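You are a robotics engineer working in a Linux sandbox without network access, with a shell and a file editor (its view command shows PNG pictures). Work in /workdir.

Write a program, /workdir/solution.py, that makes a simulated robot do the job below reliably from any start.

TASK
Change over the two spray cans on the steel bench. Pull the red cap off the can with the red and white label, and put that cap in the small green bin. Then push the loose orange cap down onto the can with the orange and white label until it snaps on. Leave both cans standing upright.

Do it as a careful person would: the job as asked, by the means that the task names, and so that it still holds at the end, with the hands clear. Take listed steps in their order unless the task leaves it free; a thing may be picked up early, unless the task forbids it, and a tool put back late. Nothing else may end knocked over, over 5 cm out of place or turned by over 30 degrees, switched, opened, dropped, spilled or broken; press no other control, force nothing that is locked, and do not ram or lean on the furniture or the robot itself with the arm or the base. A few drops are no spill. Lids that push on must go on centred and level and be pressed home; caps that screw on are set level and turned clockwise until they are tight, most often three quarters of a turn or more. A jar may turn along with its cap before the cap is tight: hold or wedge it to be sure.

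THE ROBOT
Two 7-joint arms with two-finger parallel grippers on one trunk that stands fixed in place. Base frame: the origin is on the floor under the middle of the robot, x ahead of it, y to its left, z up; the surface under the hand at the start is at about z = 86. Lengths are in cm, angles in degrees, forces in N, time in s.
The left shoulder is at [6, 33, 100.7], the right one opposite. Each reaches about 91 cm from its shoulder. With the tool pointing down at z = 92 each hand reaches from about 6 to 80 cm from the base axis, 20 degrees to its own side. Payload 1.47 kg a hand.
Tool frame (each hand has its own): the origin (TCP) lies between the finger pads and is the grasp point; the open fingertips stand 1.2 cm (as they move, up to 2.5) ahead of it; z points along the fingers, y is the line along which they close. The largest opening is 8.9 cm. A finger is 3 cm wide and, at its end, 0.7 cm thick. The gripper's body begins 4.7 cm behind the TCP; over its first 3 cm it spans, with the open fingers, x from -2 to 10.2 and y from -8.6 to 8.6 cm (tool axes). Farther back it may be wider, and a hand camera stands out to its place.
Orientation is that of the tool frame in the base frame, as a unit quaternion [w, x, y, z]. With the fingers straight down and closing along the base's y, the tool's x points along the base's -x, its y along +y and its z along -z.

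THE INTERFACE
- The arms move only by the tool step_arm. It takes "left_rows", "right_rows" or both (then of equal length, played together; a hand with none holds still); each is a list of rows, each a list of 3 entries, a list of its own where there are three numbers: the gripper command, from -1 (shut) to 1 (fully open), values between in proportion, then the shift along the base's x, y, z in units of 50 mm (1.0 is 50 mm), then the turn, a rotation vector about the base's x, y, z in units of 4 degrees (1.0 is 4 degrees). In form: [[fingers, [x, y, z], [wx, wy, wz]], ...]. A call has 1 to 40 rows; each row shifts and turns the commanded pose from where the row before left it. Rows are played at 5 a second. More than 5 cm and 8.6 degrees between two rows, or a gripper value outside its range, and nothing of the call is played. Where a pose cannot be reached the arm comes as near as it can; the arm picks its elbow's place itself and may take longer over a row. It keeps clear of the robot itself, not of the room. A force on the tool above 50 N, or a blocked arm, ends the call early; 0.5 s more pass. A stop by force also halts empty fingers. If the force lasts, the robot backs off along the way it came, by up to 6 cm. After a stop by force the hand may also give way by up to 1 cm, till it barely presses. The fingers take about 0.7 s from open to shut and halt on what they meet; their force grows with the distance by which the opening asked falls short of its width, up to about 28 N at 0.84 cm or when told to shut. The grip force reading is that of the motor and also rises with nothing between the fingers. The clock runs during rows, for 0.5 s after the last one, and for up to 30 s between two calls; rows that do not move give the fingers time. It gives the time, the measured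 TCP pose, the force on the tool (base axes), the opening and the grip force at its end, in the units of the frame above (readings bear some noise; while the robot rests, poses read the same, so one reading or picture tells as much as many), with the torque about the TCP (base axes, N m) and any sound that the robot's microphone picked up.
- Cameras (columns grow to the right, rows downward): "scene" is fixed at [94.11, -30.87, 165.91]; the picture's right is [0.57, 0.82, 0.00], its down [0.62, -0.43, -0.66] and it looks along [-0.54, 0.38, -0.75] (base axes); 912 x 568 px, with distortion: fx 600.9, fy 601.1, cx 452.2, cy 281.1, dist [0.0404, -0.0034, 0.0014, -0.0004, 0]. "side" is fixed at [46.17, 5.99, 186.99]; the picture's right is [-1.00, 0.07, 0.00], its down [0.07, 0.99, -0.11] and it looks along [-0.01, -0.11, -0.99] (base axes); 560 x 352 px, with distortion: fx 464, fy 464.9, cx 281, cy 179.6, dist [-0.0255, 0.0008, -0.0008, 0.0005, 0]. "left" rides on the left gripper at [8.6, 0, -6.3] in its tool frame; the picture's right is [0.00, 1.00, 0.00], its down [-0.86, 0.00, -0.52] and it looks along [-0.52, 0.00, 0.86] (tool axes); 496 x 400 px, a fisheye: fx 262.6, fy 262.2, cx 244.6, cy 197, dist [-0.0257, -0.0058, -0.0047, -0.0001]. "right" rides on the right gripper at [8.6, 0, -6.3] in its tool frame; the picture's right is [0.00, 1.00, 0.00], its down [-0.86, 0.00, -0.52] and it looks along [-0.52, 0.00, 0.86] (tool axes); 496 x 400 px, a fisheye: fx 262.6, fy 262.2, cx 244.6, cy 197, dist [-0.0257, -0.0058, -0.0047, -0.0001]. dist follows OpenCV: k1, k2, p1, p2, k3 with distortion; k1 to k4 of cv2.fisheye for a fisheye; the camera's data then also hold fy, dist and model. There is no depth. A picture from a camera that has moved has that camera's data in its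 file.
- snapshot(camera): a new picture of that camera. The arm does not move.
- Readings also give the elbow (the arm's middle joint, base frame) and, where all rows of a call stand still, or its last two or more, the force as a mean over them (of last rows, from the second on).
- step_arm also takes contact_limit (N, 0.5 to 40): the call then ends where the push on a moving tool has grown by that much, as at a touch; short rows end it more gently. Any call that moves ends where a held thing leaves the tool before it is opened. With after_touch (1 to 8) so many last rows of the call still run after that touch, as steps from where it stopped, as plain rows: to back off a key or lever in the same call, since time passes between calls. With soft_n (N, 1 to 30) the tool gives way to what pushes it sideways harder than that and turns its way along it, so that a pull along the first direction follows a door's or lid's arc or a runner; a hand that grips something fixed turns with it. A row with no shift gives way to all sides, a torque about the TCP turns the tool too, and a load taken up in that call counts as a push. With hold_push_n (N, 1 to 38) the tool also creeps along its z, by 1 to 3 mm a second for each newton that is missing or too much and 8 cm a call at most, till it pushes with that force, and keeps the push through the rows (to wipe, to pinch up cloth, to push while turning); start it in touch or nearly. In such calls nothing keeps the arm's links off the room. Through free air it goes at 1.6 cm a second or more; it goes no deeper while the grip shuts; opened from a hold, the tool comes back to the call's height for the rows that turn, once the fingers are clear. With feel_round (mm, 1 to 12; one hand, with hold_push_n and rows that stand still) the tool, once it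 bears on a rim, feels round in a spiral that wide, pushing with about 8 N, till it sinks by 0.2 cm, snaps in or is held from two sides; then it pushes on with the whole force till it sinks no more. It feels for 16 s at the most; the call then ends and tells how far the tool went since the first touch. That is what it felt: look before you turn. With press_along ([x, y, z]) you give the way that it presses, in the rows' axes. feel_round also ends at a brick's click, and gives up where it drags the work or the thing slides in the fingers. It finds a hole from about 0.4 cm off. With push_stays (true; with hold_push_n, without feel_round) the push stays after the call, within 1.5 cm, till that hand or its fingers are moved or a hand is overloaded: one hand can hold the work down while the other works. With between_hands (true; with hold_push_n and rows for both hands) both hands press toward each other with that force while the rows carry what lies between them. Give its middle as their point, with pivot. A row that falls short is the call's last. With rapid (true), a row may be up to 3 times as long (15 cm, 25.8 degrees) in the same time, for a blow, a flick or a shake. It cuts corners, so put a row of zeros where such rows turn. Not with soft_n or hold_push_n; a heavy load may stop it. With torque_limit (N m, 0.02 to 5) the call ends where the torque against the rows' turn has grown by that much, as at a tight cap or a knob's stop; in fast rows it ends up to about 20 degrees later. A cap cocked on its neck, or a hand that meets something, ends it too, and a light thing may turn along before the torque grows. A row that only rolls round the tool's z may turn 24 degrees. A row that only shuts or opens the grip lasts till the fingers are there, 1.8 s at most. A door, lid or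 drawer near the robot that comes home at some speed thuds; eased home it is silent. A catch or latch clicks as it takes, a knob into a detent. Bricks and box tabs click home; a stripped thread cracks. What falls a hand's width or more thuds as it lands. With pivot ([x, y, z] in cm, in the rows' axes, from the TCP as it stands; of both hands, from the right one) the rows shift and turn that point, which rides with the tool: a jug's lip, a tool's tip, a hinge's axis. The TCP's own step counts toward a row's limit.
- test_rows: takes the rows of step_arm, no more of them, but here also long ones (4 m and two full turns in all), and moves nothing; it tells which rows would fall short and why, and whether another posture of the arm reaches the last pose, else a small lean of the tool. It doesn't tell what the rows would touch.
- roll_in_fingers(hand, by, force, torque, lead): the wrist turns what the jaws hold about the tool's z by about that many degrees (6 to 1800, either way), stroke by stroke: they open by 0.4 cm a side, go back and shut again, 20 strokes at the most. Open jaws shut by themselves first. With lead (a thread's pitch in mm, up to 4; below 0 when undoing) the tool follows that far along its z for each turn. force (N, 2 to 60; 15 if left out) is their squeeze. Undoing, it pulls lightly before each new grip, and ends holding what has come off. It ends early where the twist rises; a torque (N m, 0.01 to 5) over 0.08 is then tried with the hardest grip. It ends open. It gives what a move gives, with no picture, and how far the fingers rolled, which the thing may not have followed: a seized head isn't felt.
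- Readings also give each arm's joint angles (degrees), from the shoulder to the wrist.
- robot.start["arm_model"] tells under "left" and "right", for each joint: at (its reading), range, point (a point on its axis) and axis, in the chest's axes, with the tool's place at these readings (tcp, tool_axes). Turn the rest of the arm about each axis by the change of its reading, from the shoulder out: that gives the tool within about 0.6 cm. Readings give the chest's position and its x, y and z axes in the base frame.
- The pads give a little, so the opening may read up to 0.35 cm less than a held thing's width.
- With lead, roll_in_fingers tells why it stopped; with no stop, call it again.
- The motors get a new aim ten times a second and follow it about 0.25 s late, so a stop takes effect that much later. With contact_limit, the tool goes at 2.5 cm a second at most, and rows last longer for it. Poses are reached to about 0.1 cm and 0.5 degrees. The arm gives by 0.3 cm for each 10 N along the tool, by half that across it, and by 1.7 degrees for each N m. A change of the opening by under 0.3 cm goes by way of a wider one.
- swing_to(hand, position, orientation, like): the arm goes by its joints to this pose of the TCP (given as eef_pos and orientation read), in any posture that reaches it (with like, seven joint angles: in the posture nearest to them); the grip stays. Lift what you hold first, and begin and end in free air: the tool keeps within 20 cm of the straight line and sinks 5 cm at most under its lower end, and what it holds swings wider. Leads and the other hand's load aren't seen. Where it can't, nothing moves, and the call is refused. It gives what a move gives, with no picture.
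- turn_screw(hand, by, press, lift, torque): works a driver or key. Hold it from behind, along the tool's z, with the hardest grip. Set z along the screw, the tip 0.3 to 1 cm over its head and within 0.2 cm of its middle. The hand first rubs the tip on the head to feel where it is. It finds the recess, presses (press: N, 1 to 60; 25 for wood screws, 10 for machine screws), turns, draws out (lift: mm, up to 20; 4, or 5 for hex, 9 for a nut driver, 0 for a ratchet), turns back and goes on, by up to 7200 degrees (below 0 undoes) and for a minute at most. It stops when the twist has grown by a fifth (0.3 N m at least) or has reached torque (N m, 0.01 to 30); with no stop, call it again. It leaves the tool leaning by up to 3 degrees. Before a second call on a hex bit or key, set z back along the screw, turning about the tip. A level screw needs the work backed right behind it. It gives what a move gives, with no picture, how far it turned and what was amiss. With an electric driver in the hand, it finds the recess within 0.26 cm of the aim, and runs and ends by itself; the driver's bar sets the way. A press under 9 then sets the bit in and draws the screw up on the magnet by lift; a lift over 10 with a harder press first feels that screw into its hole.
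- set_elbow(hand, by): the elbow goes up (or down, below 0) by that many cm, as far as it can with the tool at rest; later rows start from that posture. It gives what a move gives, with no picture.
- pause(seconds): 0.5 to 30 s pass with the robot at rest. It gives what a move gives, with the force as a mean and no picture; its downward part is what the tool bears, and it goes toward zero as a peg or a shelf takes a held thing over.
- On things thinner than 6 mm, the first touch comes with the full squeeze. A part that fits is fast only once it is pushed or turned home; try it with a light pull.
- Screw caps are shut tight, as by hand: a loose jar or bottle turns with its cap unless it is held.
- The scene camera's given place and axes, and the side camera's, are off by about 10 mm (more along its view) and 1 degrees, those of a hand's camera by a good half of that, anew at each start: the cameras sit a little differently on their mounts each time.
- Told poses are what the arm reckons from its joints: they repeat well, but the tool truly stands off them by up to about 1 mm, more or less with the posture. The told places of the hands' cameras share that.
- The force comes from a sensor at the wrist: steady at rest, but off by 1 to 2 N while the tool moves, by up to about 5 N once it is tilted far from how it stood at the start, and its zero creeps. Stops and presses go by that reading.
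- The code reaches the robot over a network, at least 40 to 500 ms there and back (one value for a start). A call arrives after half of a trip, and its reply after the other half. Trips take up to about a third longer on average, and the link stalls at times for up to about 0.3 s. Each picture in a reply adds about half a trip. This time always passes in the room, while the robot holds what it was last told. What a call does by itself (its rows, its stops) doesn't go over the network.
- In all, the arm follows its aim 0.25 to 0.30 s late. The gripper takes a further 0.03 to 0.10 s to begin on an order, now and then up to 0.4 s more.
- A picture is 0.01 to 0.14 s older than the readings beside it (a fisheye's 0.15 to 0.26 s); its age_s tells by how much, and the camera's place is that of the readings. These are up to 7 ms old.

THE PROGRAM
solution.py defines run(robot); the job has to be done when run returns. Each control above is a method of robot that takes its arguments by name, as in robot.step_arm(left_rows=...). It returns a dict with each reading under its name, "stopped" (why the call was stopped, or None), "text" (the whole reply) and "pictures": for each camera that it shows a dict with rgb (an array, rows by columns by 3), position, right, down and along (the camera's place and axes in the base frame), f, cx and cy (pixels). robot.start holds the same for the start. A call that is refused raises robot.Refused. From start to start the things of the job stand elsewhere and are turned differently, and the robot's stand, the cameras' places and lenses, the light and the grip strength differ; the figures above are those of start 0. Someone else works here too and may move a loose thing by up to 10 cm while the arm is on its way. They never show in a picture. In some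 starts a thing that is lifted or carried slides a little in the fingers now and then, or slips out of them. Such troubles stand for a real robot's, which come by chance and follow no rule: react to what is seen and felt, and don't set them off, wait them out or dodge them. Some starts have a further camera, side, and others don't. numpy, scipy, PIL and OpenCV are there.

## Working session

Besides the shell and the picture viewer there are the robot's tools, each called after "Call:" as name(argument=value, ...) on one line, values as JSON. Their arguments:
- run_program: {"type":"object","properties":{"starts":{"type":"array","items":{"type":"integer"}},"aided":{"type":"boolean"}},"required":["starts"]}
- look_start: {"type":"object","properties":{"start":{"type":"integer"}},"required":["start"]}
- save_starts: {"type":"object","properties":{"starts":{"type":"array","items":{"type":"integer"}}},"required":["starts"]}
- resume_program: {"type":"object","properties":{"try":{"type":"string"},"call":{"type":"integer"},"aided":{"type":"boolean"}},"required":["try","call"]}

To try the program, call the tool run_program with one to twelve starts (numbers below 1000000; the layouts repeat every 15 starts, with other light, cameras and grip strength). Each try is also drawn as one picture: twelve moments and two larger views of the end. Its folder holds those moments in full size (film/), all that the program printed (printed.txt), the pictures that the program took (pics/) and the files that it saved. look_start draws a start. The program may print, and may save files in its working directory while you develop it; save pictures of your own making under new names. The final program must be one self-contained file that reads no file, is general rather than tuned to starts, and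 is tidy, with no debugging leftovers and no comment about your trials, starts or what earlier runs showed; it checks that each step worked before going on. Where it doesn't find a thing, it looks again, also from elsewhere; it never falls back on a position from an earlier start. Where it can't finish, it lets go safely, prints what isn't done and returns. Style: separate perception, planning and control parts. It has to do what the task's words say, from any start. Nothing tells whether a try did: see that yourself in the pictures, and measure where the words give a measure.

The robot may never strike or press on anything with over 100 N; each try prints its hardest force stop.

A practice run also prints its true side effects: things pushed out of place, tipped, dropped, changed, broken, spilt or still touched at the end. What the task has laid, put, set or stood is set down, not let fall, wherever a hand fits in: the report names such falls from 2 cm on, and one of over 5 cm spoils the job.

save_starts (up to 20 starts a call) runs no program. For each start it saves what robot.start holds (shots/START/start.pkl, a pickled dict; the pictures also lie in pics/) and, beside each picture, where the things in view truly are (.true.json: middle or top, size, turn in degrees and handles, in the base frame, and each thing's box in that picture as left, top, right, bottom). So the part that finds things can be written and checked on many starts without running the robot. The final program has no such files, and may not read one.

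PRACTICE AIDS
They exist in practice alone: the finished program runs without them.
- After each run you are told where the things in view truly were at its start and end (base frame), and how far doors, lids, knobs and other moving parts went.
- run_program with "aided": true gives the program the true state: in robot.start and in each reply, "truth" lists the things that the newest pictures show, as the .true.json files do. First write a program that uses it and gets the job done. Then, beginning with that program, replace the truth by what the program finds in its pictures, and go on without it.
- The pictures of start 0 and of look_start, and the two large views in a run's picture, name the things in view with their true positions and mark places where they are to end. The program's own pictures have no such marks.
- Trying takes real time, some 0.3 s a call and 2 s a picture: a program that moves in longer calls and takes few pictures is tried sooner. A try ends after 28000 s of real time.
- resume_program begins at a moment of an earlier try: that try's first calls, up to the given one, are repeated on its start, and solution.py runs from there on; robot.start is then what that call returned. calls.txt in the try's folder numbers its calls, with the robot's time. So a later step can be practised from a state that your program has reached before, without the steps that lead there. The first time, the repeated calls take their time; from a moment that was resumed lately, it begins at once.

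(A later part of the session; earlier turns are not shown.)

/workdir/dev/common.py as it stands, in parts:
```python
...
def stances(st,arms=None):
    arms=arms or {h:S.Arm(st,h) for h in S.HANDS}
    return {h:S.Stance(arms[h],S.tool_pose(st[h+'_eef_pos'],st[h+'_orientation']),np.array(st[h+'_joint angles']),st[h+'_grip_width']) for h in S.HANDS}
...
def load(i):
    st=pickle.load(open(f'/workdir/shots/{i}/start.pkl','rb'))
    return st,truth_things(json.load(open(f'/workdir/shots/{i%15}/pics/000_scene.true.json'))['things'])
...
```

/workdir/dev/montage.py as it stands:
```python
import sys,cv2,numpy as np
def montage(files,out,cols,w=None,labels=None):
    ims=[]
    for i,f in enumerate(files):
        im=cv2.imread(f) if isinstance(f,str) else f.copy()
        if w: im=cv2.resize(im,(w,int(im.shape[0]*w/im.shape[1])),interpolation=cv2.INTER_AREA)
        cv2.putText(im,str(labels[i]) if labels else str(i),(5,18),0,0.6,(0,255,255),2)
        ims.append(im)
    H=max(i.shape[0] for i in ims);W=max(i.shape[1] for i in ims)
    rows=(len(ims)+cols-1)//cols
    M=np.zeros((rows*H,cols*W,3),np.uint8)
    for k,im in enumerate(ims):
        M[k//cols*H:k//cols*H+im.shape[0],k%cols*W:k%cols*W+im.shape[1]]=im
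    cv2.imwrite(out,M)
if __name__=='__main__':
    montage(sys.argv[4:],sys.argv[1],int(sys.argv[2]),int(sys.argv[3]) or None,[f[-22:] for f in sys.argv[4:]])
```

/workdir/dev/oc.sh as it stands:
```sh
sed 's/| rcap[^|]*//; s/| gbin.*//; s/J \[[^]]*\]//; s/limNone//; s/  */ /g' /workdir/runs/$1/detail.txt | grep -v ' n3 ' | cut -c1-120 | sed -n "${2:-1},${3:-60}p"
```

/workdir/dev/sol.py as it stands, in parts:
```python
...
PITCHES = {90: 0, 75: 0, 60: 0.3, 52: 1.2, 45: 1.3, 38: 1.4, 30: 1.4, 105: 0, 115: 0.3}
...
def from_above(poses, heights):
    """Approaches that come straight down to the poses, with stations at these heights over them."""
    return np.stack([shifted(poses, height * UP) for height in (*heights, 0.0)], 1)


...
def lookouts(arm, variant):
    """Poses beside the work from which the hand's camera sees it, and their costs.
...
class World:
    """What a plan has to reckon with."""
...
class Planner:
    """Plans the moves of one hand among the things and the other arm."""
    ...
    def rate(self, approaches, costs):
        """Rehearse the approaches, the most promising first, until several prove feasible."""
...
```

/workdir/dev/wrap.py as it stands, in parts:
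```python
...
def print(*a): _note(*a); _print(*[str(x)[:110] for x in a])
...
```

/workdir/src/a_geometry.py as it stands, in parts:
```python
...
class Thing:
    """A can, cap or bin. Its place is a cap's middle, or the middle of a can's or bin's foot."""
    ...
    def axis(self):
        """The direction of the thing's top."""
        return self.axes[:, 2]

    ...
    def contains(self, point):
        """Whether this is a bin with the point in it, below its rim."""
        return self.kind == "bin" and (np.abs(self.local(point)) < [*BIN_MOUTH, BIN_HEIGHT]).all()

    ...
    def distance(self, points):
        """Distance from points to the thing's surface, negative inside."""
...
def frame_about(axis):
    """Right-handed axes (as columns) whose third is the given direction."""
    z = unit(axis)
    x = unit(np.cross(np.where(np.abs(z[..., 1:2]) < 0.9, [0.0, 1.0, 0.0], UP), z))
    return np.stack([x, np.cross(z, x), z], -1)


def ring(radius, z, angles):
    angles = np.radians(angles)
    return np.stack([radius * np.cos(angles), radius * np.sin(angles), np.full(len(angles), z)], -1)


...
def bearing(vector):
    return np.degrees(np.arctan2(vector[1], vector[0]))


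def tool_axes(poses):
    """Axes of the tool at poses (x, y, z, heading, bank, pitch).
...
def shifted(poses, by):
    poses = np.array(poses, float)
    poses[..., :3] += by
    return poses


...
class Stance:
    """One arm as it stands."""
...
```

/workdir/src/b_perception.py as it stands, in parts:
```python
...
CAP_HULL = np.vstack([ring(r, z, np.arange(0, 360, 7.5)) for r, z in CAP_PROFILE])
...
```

Call:
run_program(starts=[0,4,6,8,10,13], aided=true)

```text
start 0: the program ran to its end; ended at 346 s after 363 calls; force stops 0; side effects: degreaser/cap is still touched; degreaser/cap was dropped, not set down; picture: runs/014_start0/film.png
truly, at the start (base frame, cm): penetrating oil can middle [49.0, 12.0, 94.1], turned -90.0 degrees; lid middle [49.0, 12.0, 101.3], turned -90.0 degrees; small green bin middle [70.0, 8.2, 89.0], turned 13.0 degrees; brake cleaner can middle [59.0, -14.8, 94.1], turned -110.0 degrees; lid middle [42.0, 0.0, 88.3], turned -90.0 degrees
truly, at the end (base frame, cm): penetrating oil can middle [49.0, 12.0, 94.1], turned -90.0 degrees; lid middle [49.0, 12.0, 101.3], turned -90.0 degrees; small green bin middle [70.0, 8.2, 89.0], turned 13.0 degrees; brake cleaner can middle [59.0, -14.9, 94.1], turned -110.0 degrees; lid middle [58.9, -15.3, 106.2], turned 33.0 degrees; steel cross member middle [65.0, -36.5, 87.9], turned -89.0 degrees; steel cross member middle [69.0, 31.0, 87.9], turned -2.0 degrees; steel cross member middle [87.0, -37.0, 87.9], turned -92.0 degrees
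truly, parts that move: part sensor plunger slides from 0 (shut) to 6 (open) mm: -0 at the start, -0 to -0 on the way, -0 at the end; red jig clamp arm turns from -3 (shut) to 91 (open) degrees: 88 at the start, 88 to 88 on the way, 88 at the end; red jig clamp turns from 0 (shut) to 88 (open) degrees: 88 at the start, 88 to 88 on the way, 88 at the end
Trying again: the right hand didn't arrive: stopped in row 11 (right hand): the held thing left the tool; the 
Trying again: SCENE drop.
Trying again: the right hand didn't arrive: stopped in row 34 (right hand): the held thing left the tool; the 
Trying again: the right hand didn't arrive: stopped in row 15 (right hand): the held thing left the tool; the 
Trying again: SCENE drop.
Trying again: the orange cap has turned in the fingers.
Trying again: no clear way was found.
Trying again: no clear way was found.
Trying again: no clear way was found.
Trying again: no clear way was found.
While clearing the hands: no clear way was found.
While clearing the hands: no clear way was found.
While clearing the hands: no clear way was found.
Not done: the red cap is not in the bin; the orange cap is not snapped on.

start 4: the program ran to its end; ended at 432 s after 364 calls; force stops 0; side effects: degreaser/cap was dropped, not set down; picture: runs/014_start4/film.png
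truly, at the start (base frame, cm): penetrating oil can middle [59.4, 21.8, 94.1], turned -109.0 degrees; lid middle [59.4, 21.8, 101.3], turned -109.0 degrees; small green bin middle [77.9, 6.9, 89.0], turned 38.0 degrees; brake cleaner can middle [55.3, -7.1, 94.1], turned 163.0 degrees; lid middle [37.0, 5.0, 88.3], turned -90.0 degrees; steel cross member middle [60.0, -31.5, 87.9], turned -89.0 degrees
truly, at the end (base frame, cm): penetrating oil can middle [59.4, 21.8, 94.1], turned -109.0 degrees; lid middle [59.4, 21.8, 101.3], turned -109.0 degrees; small green bin middle [77.9, 6.9, 89.0], turned 38.0 degrees; brake cleaner can middle [55.2, -7.2, 94.1], turned 163.0 degrees; steel cross member middle [60.0, -31.5, 87.9], turned -89.0 degrees; steel cross member middle [64.8, 36.0, 87.9], turned -2.0 degrees; lid middle [55.2, -7.2, 101.3], turned -62.0 degrees; part sensor plunger middle [69.2, -55.0, 90.5], slid to -0.0 (shut 0.0, open 0.6); red jig clamp arm middle [76.1, -59.5, 99.4], turned to 88.0 degrees (shut -3.0, open 91.0); part sensor plunger middle [57.8, -70.0, 90.5], slid to -0.0 (shut 0.0, open 0.6); steel cross member middle [82.0, -32.0, 87.9], turned -92.0 degrees
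truly, parts that move: part sensor plunger slides from 0 (shut) to 6 (open) mm: -0 at the start, -0 to -0 on the way, -0 at the end; red jig clamp arm turns from -3 (shut) to 91 (open) degrees: 88 at the start, 88 to 88 on the way, 88 at the end
Trying again: SCENE drop.
Trying again: SCENE drop.
Trying again: SCENE drop.
Trying again: the left hand didn't arrive: stopped in row 17 (left hand): the held thing left the tool; the co
Trying again: the left hand didn't arrive: stopped in row 17 (left hand): the held thing left the tool; the co
Not done: the red cap is not in the bin.

start 6: the program ran to its end; ended at 108 s after 158 calls; force stops 0; side effects: degreaser/cap is still touched; picture: runs/014_start6/film.png
truly, at the start (base frame, cm): penetrating oil can middle [59.7, 8.4, 94.1], turned 72.0 degrees; lid middle [59.7, 8.4, 101.3], turned 72.0 degrees; small green bin middle [88.9, 2.5, 89.0], turned -26.0 degrees; brake cleaner can middle [57.5, -4.7, 94.1], turned 39.0 degrees; lid middle [42.0, 5.0, 88.3], turned -90.0 degrees
truly, at the end (base frame, cm): penetrating oil can middle [59.7, 8.4, 94.1], turned 72.0 degrees; lid middle [59.7, 8.4, 101.3], turned 72.0 degrees; small green bin middle [88.9, 2.5, 89.0], turned -26.0 degrees; brake cleaner can middle [57.5, -4.7, 94.1], turned 39.0 degrees; lid middle [61.2, 0.1, 111.2], turned -106.0 degrees; steel cross member middle [65.0, -31.5, 87.9], turned -89.0 degrees; steel cross member middle [82.5, 36.0, 87.9], turned -2.0 degrees
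truly, parts that move: part sensor plunger slides from 0 (shut) to 6 (open) mm: -0 at the start, -0 to -0 on the way, -0 at the end; red jig clamp arm turns from -3 (shut) to 91 (open) degrees: 88 at the start, 88 to 88 on the way, 88 at the end
Trying again: the right hand didn't arrive: it fell short.
Trying again: no clear way was found.
Trying again: no clear way was found.
Trying again: no clear way was found.
Trying again: no clear way was found.
Trying again: no clear way was found.
Trying again: no clear way was found.
Trying again: no clear way was found.
Trying again: no clear way was found.
Trying again: no clear way was found.
Trying again: no clear way was found.
Trying again: no clear way was found.
While clearing the hands: no clear way was found.
While clearing the hands: no clear way was found.
While clearing the hands: no clear way was found.
Not done: the red cap is not in the bin; the orange cap is not snapped on.

start 8: the program ran to its end; ended at 120 s after 95 calls; force stops 0; side effects: none; picture: runs/014_start8/film.png
truly, at the start (base frame, cm): penetrating oil can middle [51.7, 2.0, 94.1], turned -122.0 degrees; lid middle [51.7, 2.0, 101.3], turned -122.0 degrees; small green bin middle [68.1, 0.0, 89.0], turned -3.0 degrees; brake cleaner can middle [51.7, -15.7, 94.1], turned 101.0 degrees; lid middle [37.0, -5.0, 88.3], turned -90.0 degrees
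truly, at the end (base frame, cm): penetrating oil can middle [51.7, 2.0, 94.1], turned -122.0 degrees; lid middle [51.7, 2.0, 101.3], turned -122.0 degrees; small green bin middle [68.1, 0.0, 89.0], turned -3.0 degrees; brake cleaner can middle [51.7, -15.7, 94.1], turned 101.0 degrees; steel cross member middle [60.0, -41.5, 87.9], turned -88.0 degrees; steel cross member middle [67.0, 26.0, 87.9], turned -2.0 degrees; steel cross member middle [82.0, -42.0, 87.9], turned -92.0 degrees; part sensor plunger middle [69.2, -65.0, 90.5], slid to -0.0 (shut 0.0, open 0.6); lid middle [57.1, -5.3, 89.5], turned -77.0 degrees; red jig clamp arm middle [76.1, -69.5, 99.4], turned to 88.0 degrees (shut -3.0, open 91.0)
truly, parts that move: part sensor plunger slides from 0 (shut) to 6 (open) mm: -0 at the start, -0 to -0 on the way, -0 at the end; red jig clamp arm turns from -3 (shut) to 91 (open) degrees: 88 at the start, 88 to 88 on the way, 88 at the end
Trying again: SCENE drop.
Trying again: no clear way was found.
Trying again: no clear way was found.
Trying again: no clear way was found.
Trying again: no clear way was found.
Trying again: no clear way was found.
Trying again: no clear way was found.
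Trying again: no clear way was found.
Trying again: no clear way was found.
Trying again: no clear way was found.
Trying again: no clear way was found.
Trying again: no clear way was found.
Not done: the red cap is not in the bin; the orange cap is not snapped on.

start 10: the program ran to its end; ended at 123 s after 95 calls; force stops 0; side effects: none; picture: runs/014_start10/film.png
truly, at the start (base frame, cm): penetrating oil can middle [68.9, 10.9, 94.1], turned -145.0 degrees; lid middle [68.9, 10.9, 101.3], turned -145.0 degrees; small green bin middle [91.3, 4.7, 89.0], turned 173.0 degrees; brake cleaner can middle [68.6, -10.2, 94.1], turned -13.0 degrees; lid middle [42.0, 0.0, 88.3], turned -90.0 degrees
truly, at the end (base frame, cm): penetrating oil can middle [68.9, 10.9, 94.1], turned -145.0 degrees; lid middle [68.9, 10.9, 101.3], turned -145.0 degrees; small green bin middle [91.3, 4.7, 89.0], turned 173.0 degrees; brake cleaner can middle [68.6, -10.2, 94.1], turned -13.0 degrees; steel cross member middle [65.0, -36.5, 87.9], turned -89.0 degrees; part sensor plunger middle [74.2, -60.0, 90.5], slid to -0.0 (shut 0.0, open 0.6); red jig clamp arm middle [81.1, -64.5, 99.4], turned to 88.0 degrees (shut -3.0, open 91.0); steel cross member middle [86.1, 31.0, 87.9], turned -2.0 degrees; lid middle [64.1, -4.7, 89.2], turned 125.0 degrees; steel cross member middle [87.0, -37.0, 87.9], turned -92.0 degrees
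truly, parts that move: part sensor plunger slides from 0 (shut) to 6 (open) mm: -0 at the start, -0 to -0 on the way, -0 at the end; red jig clamp arm turns from -3 (shut) to 91 (open) degrees: 88 at the start, 88 to 88 on the way, 88 at the end
Trying again: SCENE drop.
Trying again: no clear way was found.
Trying again: no clear way was found.
Trying again: no clear way was found.
Trying again: no clear way was found.
Trying again: no clear way was found.
Trying again: no clear way was found.
Trying again: no clear way was found.
Trying again: no clear way was found.
Trying again: no clear way was found.
Trying again: no clear way was found.
Trying again: no clear way was found.
Not done: the red cap is not in the bin; the orange cap is not snapped on.

start 13: the program ran to its end; ended at 95 s after 167 calls; force stops 0; side effects: degreaser/cap is still touched; picture: runs/014_start13/film.png
truly, at the start (base frame, cm): penetrating oil can middle [72.2, 21.7, 94.1], turned 77.0 degrees; lid middle [72.2, 21.7, 101.3], turned 77.0 degrees; small green bin middle [90.6, -3.7, 89.0], turned -95.0 degrees; brake cleaner can middle [72.5, 3.0, 94.1], turned 41.0 degrees; lid middle [47.0, 5.0, 88.3], turned -90.0 degrees
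truly, at the end (base frame, cm): penetrating oil can middle [72.2, 21.7, 94.1], turned 77.0 degrees; lid middle [72.2, 21.7, 101.3], turned 77.0 degrees; small green bin middle [90.6, -3.7, 89.0], turned -95.0 degrees; brake cleaner can middle [72.5, 3.0, 94.1], turned 41.0 degrees; lid middle [72.8, 5.5, 110.9], turned -33.0 degrees; steel cross member middle [70.0, -31.5, 87.9], turned -88.0 degrees; part sensor plunger middle [79.2, -55.0, 90.5], slid to -0.0 (shut 0.0, open 0.6); red jig clamp arm middle [86.1, -59.5, 99.4], turned to 88.0 degrees (shut -3.0, open 91.0); steel cross member middle [90.1, 36.0, 87.9], turned -2.0 degrees; part sensor plunger middle [67.8, -70.0, 90.5], slid to -0.0 (shut 0.0, open 0.6)
truly, parts that move: part sensor plunger slides from 0 (shut) to 6 (open) mm: -0 at the start, -0 to -0 on the way, -0 at the end; red jig clamp arm turns from -3 (shut) to 91 (open) degrees: 88 at the start, 88 to 88 on the way, 88 at the end
Trying again: the left hand didn't arrive: it fell short.
Trying again: no clear way was found.
Trying again: the left hand didn't arrive: it fell short.
Trying again: no clear way was found.
Trying again: no clear way was found.
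Trying again: no clear way was found.
Trying again: no clear way was found.
Trying again: no clear way was found.
Trying again: no clear way was found.
Trying again: no clear way was found.
Trying again: no clear way was found.
Trying again: no clear way was found.
While clearing the hands: no clear way was found.
While clearing the hands: no clear way was found.
While clearing the hands: no clear way was found.
Not done: the red cap is not in the bin; the orange cap is not snapped on.
```

```bash
cd /workdir; bash dev/oc.sh 014_start0 1 400 | grep -E 'LOOK|Trying' | awk '/Trying/{print substr($0,1,50); n=0; next} n++<1' | head -16; grep -v ' n3 ' runs/014_start0/detail.txt | sed 's/| rcap[^|]*//; s/| gbin.*//; s/  */ /g' | grep -B14 -A2 'has turned' | cut -c1-150; echo; for r in 8 10; do bash dev/oc.sh 014_start$r 1 400 | grep -A2 'SCENE drop' | tail -1; done; grep -B2 'fell short' runs/014_start6/detail.txt runs/014_start13/detail.txt -h | cut -c1-150; bash dev/oc.sh 014_start4 1 400 | grep -E 'LOOK|Trying' | awk '/Trying/{print substr($0,1,50); n=0; next} n++<1'
```

```text
 LOOK0 1.0s | ocap [41.9 0. 88.3] e0.09 
Trying again: the right hand didn't arrive: stoppe
 LOOK6 0.4s | ocap [45.9 -3.3 88.3] e0.17 
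Trying again: SCENE drop.
 LOOK13 0.3s | ocap [ 78.7 -21.9 88.3] ax[ 0. 0. -1.] e0.20 
Trying again: the right hand didn't arrive: stoppe
 LOOK18 0.4s | ocap [ 46.8 -16.3 88.3] ax[-0. -0. -1.] e0.19 
Trying again: the right hand didn't arrive: stoppe
 LOOK29 0.4s | ocap [ 53.7 -41.2 88.3] ax[ 0. -0. -1.] e0.19 
Trying again: SCENE drop.
 LOOK42 1.2s | ocap [ 31.6 -31.4 89.4] ax[-0.84 0.54 0. ] e0.32 
Trying again: the orange cap has turned in the fin
 LOOK48 0.2s | ocap [ 59. -15.1 106.3] ax[-0.01 0.13 -0.99] e0.20 
Trying again: no clear way was found.
 LOOK50 0.2s | ocap [ 59. -15.1 106.3] ax[-0.01 0.13 -0.99] e0.21 
Trying again: no clear way was found.
 t281.4 r n8 limNone [ 57. -5.2 111.1 90.1 0. 25.4] F [0.1, 0.3, 0.3] w 6.44 J [ 0 8 9 103 67 73 -106] 
Trying again: SCENE drop.
 t286.5 r n13 limNone [ 48. -37. 116. 54.9 0.2 44.9] F [0.1, -0.2, 0.5] w 8.84 J [-19 -21 -7 118 43 78 -88] 
 LOOK42 1.2s | ocap [ 31.6 -31.4 89.4] ax[-0.84 0.54 0. ] e0.32 
 t297.8 r n20 limNone [ 31.6 -31.4 100.3 -32.6 -0.4 90. ] F [-0.8, -0.1, 0.1] w 8.84 J [-46 -57 34 146 28 86 5] 
 LOOK43 0.2s | ocap [ 31.3 -31.6 89.2] ax[-0.85 0.52 -0.04] e0.35 
 t301.4 r n6 lim6.0 [ 31.2 -31.7 94.7 -32.6 0.1 90.1] F [-0.2, 0.2, 0.0] w 8.84 J [-44 -58 38 155 32 78 4] 
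 LOOK44 0.2s | ocap [ 31.2 -31.6 89.3] ax[-0.85 0.53 -0.05] e0.38 
 t304.9 r n6 lim6.0 [ 31.2 -31.6 89.4 -32.6 0.1 90.1] F [-0.6, -0.1, -0.2] w 8.84 J [-43 -55 44 162 38 69 4] 
 LOOK45 1.1s | ocap [ 31.2 -31.6 89.1] ax[-0.84 0.54 -0.01] e0.51 
 t310.7 r n11 limNone [ 31.2 -31.6 100.3 -32.6 0.1 90.1] F [-0.7, 0.1, -0.3] w 6.44 J [-45 -57 33 147 27 86 5] 
 LOOK46 0.4s | ocap [ 31.2 -31.5 100.1] ax[-0.84 0.55 -0.02] e0.49 
 t319.1 r n27 limNone [ 58.9 -14.9 106.7 -90.2 -0.3 -179. ] F [-0.4, -0.2, 0.8] w 6.44 J [-50 31 52 108 70 78 55] 
 LOOK47 0.3s | ocap [ 59. -15.1 106.3] ax[-0.01 0.12 -0.99] e0.18 
Trying again: the orange cap has turned in the fingers.
 LOOK48 0.2s | ocap [ 59. -15.1 106.3] ax[-0.01 0.13 -0.99] e0.20 
 LOOK49 0.2s | ocap [ 59. -15.1 106.3] ax[-0.01 0.14 -0.99] e0.22 

 LOOK7 1.0s | ocap [57.3 -5.2 89.6] ax[-0.95 -0.27 -0.14] e0.26 
 LOOK7 1.2s | ocap [63.9 -4.9 89.2] ax[-0.82 -0.57 -0.01] e0.25 
   t46.4 r n2 limNone [ 57.6  -4.7 107.6 109.9  -0.   89.3] F [0.0, -0.1, 0.0] w 6.46 J [ 42  25 -19  67   9  89 -86] 
   t48.5 r n8 limNone [ 61.3  -0.2 111.8 110.   -0.2  67.3] F [0.1, -0.4, -0.3] w 6.46 J [ 23  49  -6  23  29 107 -82] {'right hand out of reach, appr
Trying again: the right hand didn't arrive: it fell short.
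--
   t44.2 l n2 limNone [ 72.2   3.8 108.7 -59.8   0.1  55.1] F [0.0, 0.1, 0.0] w 6.59 J [ 26  32 -13  66  35  60 -55] 
   t45.8 l n10 limNone [ 72.9   5.  112.7 -60.    0.   62.9] F [0.4, 0.5, -0.4] w 6.59 J [ 19  52 -12  21  29  88 -43] {'left hand out of reach, appro
Trying again: the left hand didn't arrive: it fell short.
--
   t57.2 l n2 limNone [ 72.1   3.6 108.8 -49.8   0.   54.3] F [0.1, 0.2, -0.5] w 6.55 J [ 34  28 -21  73  35  53 -46] 
   t58.7 l n10 limNone [ 72.6   5.6 112.8 -50.1  -0.1  66.5] F [0.6, 0.4, -0.5] w 6.55 J [ 22  52 -19  21  29  89 -33] {'left hand out of reach, appro
Trying again: the left hand didn't arrive: it fell short.
 LOOK0 1.0s | ocap [36.1 4.5 88.3] ax[ 0. 0. -1.] e1.06 
Trying again: SCENE drop.
 LOOK7 0.4s | ocap [44.6 14.8 88.3] ax[ 0. 0. -1.] e0.14 
Trying again: SCENE drop.
 LOOK19 0.4s | ocap [53.9 16.7 88.3] ax[-0. -0. -1.] e0.17 
Trying again: SCENE drop.
 LOOK31 0.4s | ocap [54.5 17.1 88.3] ax[-0. -0. -1.] e0.28 
Trying again: the left hand didn't arrive: stopped
 LOOK36 0.4s | ocap [41.1 0.3 88.3] ax[-0. -0. -1.] e31.04 
Trying again: the left hand didn't arrive: stopped
 LOOK47 0.4s | ocap [44.5 2.1 88.3] e0.19 
```

View /workdir/runs/014_start8/film.png

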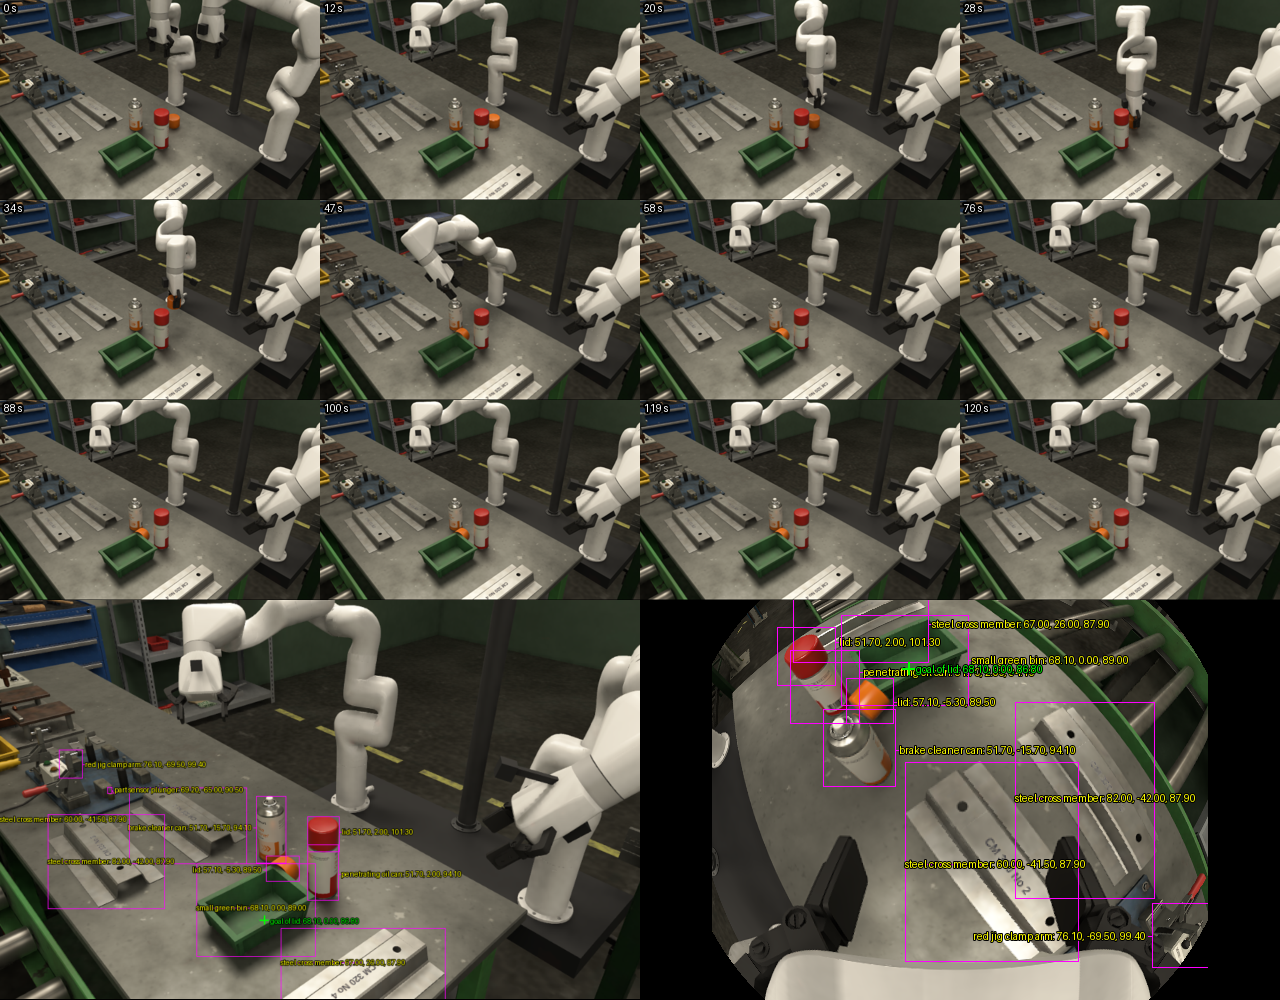

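```bash
cd /workdir/dev; cat > fuzz1.py <<'EOF'
from common import *
from dataclasses import replace
from collections import Counter
rng=np.random.default_rng(int(sys.argv[1]))
def sample_cap(T,kind,rng):
    obs=[T[n] for n in('red can','orange can','green bin')]
    while True:
        a=rng.uniform(0,360); axis=S.ring(1,0,[a])[0] if kind=='side' else S.UP*(1 if kind=='up' else -1)
        p=T['orange can'].place+S.ring(rng.uniform(6,22),3.3 if kind=='side' else 2.3,[rng.uniform(0,360)])[0]
        c=S.Thing('cap','orange',p,S.frame_about(axis),kind!='side')
        g=min(o.distance(S.CAP_HULL@c.axes.T+p).min() for o in obs)
        if 0<g<0.5 and not obs[2].contains(p): return c
def variants(cap,banks,pitches,end=False):
    point=cap.place+(0.8*cap.axis*cap.axis[2] if not end else 3.4*S.UP)
    P=np.array([[*point,S.bearing(cap.axis)+h,b,p] for h in S.HEADINGS for b in banks for p in pitches]); ax=S.tool_axes(P)
    back=np.array([0 if end else max(S.PITCHES.get(p,1.2),abs(b)/25) for b,p in P[:,4:]])
    P=S.shifted(P,-ax[...,2]*back[:,None]); d=np.abs(ax[...,1]@cap.axis)
    return S.from_above(P[d>0.99 if end else d<0.15],(11,5.5))
if __name__=='__main__':
  C=Counter()
  for i in range(15):
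    st,T=load(i); sts=stances(st); things=[T[n] for n in('red can','orange can','green bin')]
    for h in S.HANDS:
        a,c,J=S.Planner(h,S.World({h:sts[h]},things,[],None)).rate(*S.lookouts(sts[h].arm,0)); sts[h]=S.Stance(sts[h].arm,a[0,0],J[0],8.9)
    for kind in('side','side','side','up','up'):
        cap=sample_cap(T,kind,rng); W=S.World(sts,things,[],None); C[kind,'n']+=1
        def ok(A,op): return any(len(S.Planner(h,W,op).rate(A,np.zeros(len(A)))[0]) for h in S.HANDS)
        PP=list(S.PITCHES); P2=PP+[128,140]
        r={'base':ok(variants(cap,[0],PP),8.9)}
        r['bank']=r['base'] or ok(variants(cap,[0,-12,12,-25,25],P2),8.9)
        r['narrow']=r['bank'] or ok(variants(cap,[0,-12,12,-25,25],P2),7.7)
        r['end']=r['bank'] or (kind=='side' and ok(variants(cap,[0],P2,True),6.5))
        r['both']=r['end'] or r['narrow']
        tip=np.array([[*(cap.place+S.UP*(3.3 if kind=='side' else 2.3)),h,b,p] for h in S.HEADINGS for b in(0,20,-20) for p in (90,75,60,45,105,120)]); tip=S.shifted(tip,-2.6*S.tool_axes(tip)[...,2])
        r['top']=ok(S.from_above(tip,(5.5,)),0)
        for k,v in r.items(): C[kind,k]+=v
        if not r['both']: print(i,kind,cap.place,cap.axis,[t.distance(cap.place).round(1) for t in things],r['top'])
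  print(dict(C))
EOF
python3 fuzz1.py 1 > /tmp/r1.txt & python3 fuzz1.py 2 | sed 's/np.float64//g'; wait; cat /tmp/r1.txt | sed 's/np.float64//g'
```

```text
5 side [66.78 12.6  89.3 ] [ 0.64 -0.77  0.  ] [(4.2), (15.9), (17.6)] True
5 side [79.71 -5.78 89.3 ] [ 1.   -0.05  0.  ] [(23.6), (17.7), (2.5)] True
5 up [66.02 10.84 88.3 ] [0. 0. 1.] [(3.5), (14.0), (18.1)] True
5 up [59.69  4.87 88.3 ] [0. 0. 1.] [(3.5), (6.4), (23.7)] True
6 side [63.59 -1.73 89.3 ] [-0.29  0.96  0.  ] [(7.5), (3.5), (11.5)] True
6 up [64.56 -5.09 88.3 ] [0. 0. 1.] [(11.0), (3.8), (10.6)] True
7 side [55.91 -5.86 89.3 ] [-0.97  0.24  0.  ] [(15.5), (3.9), (5.0)] True
8 side [ 64.85 -10.67  89.3 ] [0.81 0.59 0.  ] [(15.0), (10.8), (3.9)] True
9 up [62.64 -7.23 88.3 ] [0. 0. 1.] [(32.0), (3.4), (5.7)] True
10 side [82.62  5.44 89.3 ] [-1.   -0.09  0.  ] [(11.5), (17.7), (-0.7)] False
10 up [75.52 -9.51 88.3 ] [0. 0. 1.] [(18.2), (3.7), (9.1)] True
13 side [78.51 23.47 89.3 ] [ 0.99 -0.15  0.  ] [(3.3), (18.0), (16.6)] True
{('side', 'n'): 45, ('side', 'base'): 15, ('side', 'bank'): 24, ('side', 'narrow'): 24, ('side', 'end'): 38, ('side', 'both'): 38, ('side', 'top'): 44, ('up', 'n'): 30, ('up', 'base'): 25, ('up', 'bank'): 25, ('up', 'narrow'): 25, ('up', 'end'): 25, ('up', 'both'): 25, ('up', 'top'): 30}
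0 side [67.75 -3.66 89.3 ] [0.57 0.82 0.  ] [(21.1), (10.9), (4.2)] True
5 side [66.49 11.84 89.3 ] [-0.2  -0.98  0.  ] [(3.9), (15.1), (17.8)] True
5 side [63.15  5.68 89.3 ] [0.66 0.75 0.  ] [(3.8), (8.1), (20.3)] True
6 side [60.82  1.53 89.3 ] [-0.99 -0.13  0.  ] [(3.7), (3.8), (15.4)] True
7 side [57.06 -4.59 89.3 ] [-0.65  0.76  0.  ] [(14.7), (5.6), (4.1)] True
7 side [57.61 -4.97 89.3 ] [-0.85  0.53  0.  ] [(15.3), (5.8), (3.5)] True
8 side [53.46 -9.19 89.3 ] [ 0.96 -0.28  0.  ] [(8.0), (3.4), (4.7)] True
10 side [ 74.71 -12.54  89.3 ] [-0.29 -0.96  0.  ] [(20.8), (3.2), (12.2)] True
10 up [75.31 -9.38 88.3 ] [0. 0. 1.] [(18.0), (3.5), (9.0)] True
13 side [72.01 10.06 89.3 ] [-0.7  -0.71  0.  ] [(8.3), (3.8), (12.8)] True
13 side [78.75  0.34 89.3 ] [ 0.63 -0.78  0.  ] [(19.0), (3.5), (5.3)] True
13 up [79.08  1.39 88.3 ] [0. 0. 1.] [(18.1), (3.5), (5.0)] True
13 up [93.21  9.27 88.3 ] [0. 0. 1.] [(21.1), (18.3), (3.8)] False
14 side [ 64.06 -10.73  89.3 ] [ 0.54 -0.84  0.  ] [(14.7), (3.1), (8.2)] True
{('side', 'n'): 45, ('side', 'base'): 19, ('side', 'bank'): 19, ('side', 'narrow'): 20, ('side', 'end'): 33, ('side', 'both'): 34, ('side', 'top'): 45, ('up', 'n'): 30, ('up', 'base'): 27, ('up', 'bank'): 27, ('up', 'narrow'): 27, ('up', 'end'): 27, ('up', 'both'): 27, ('up', 'top'): 29}
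```

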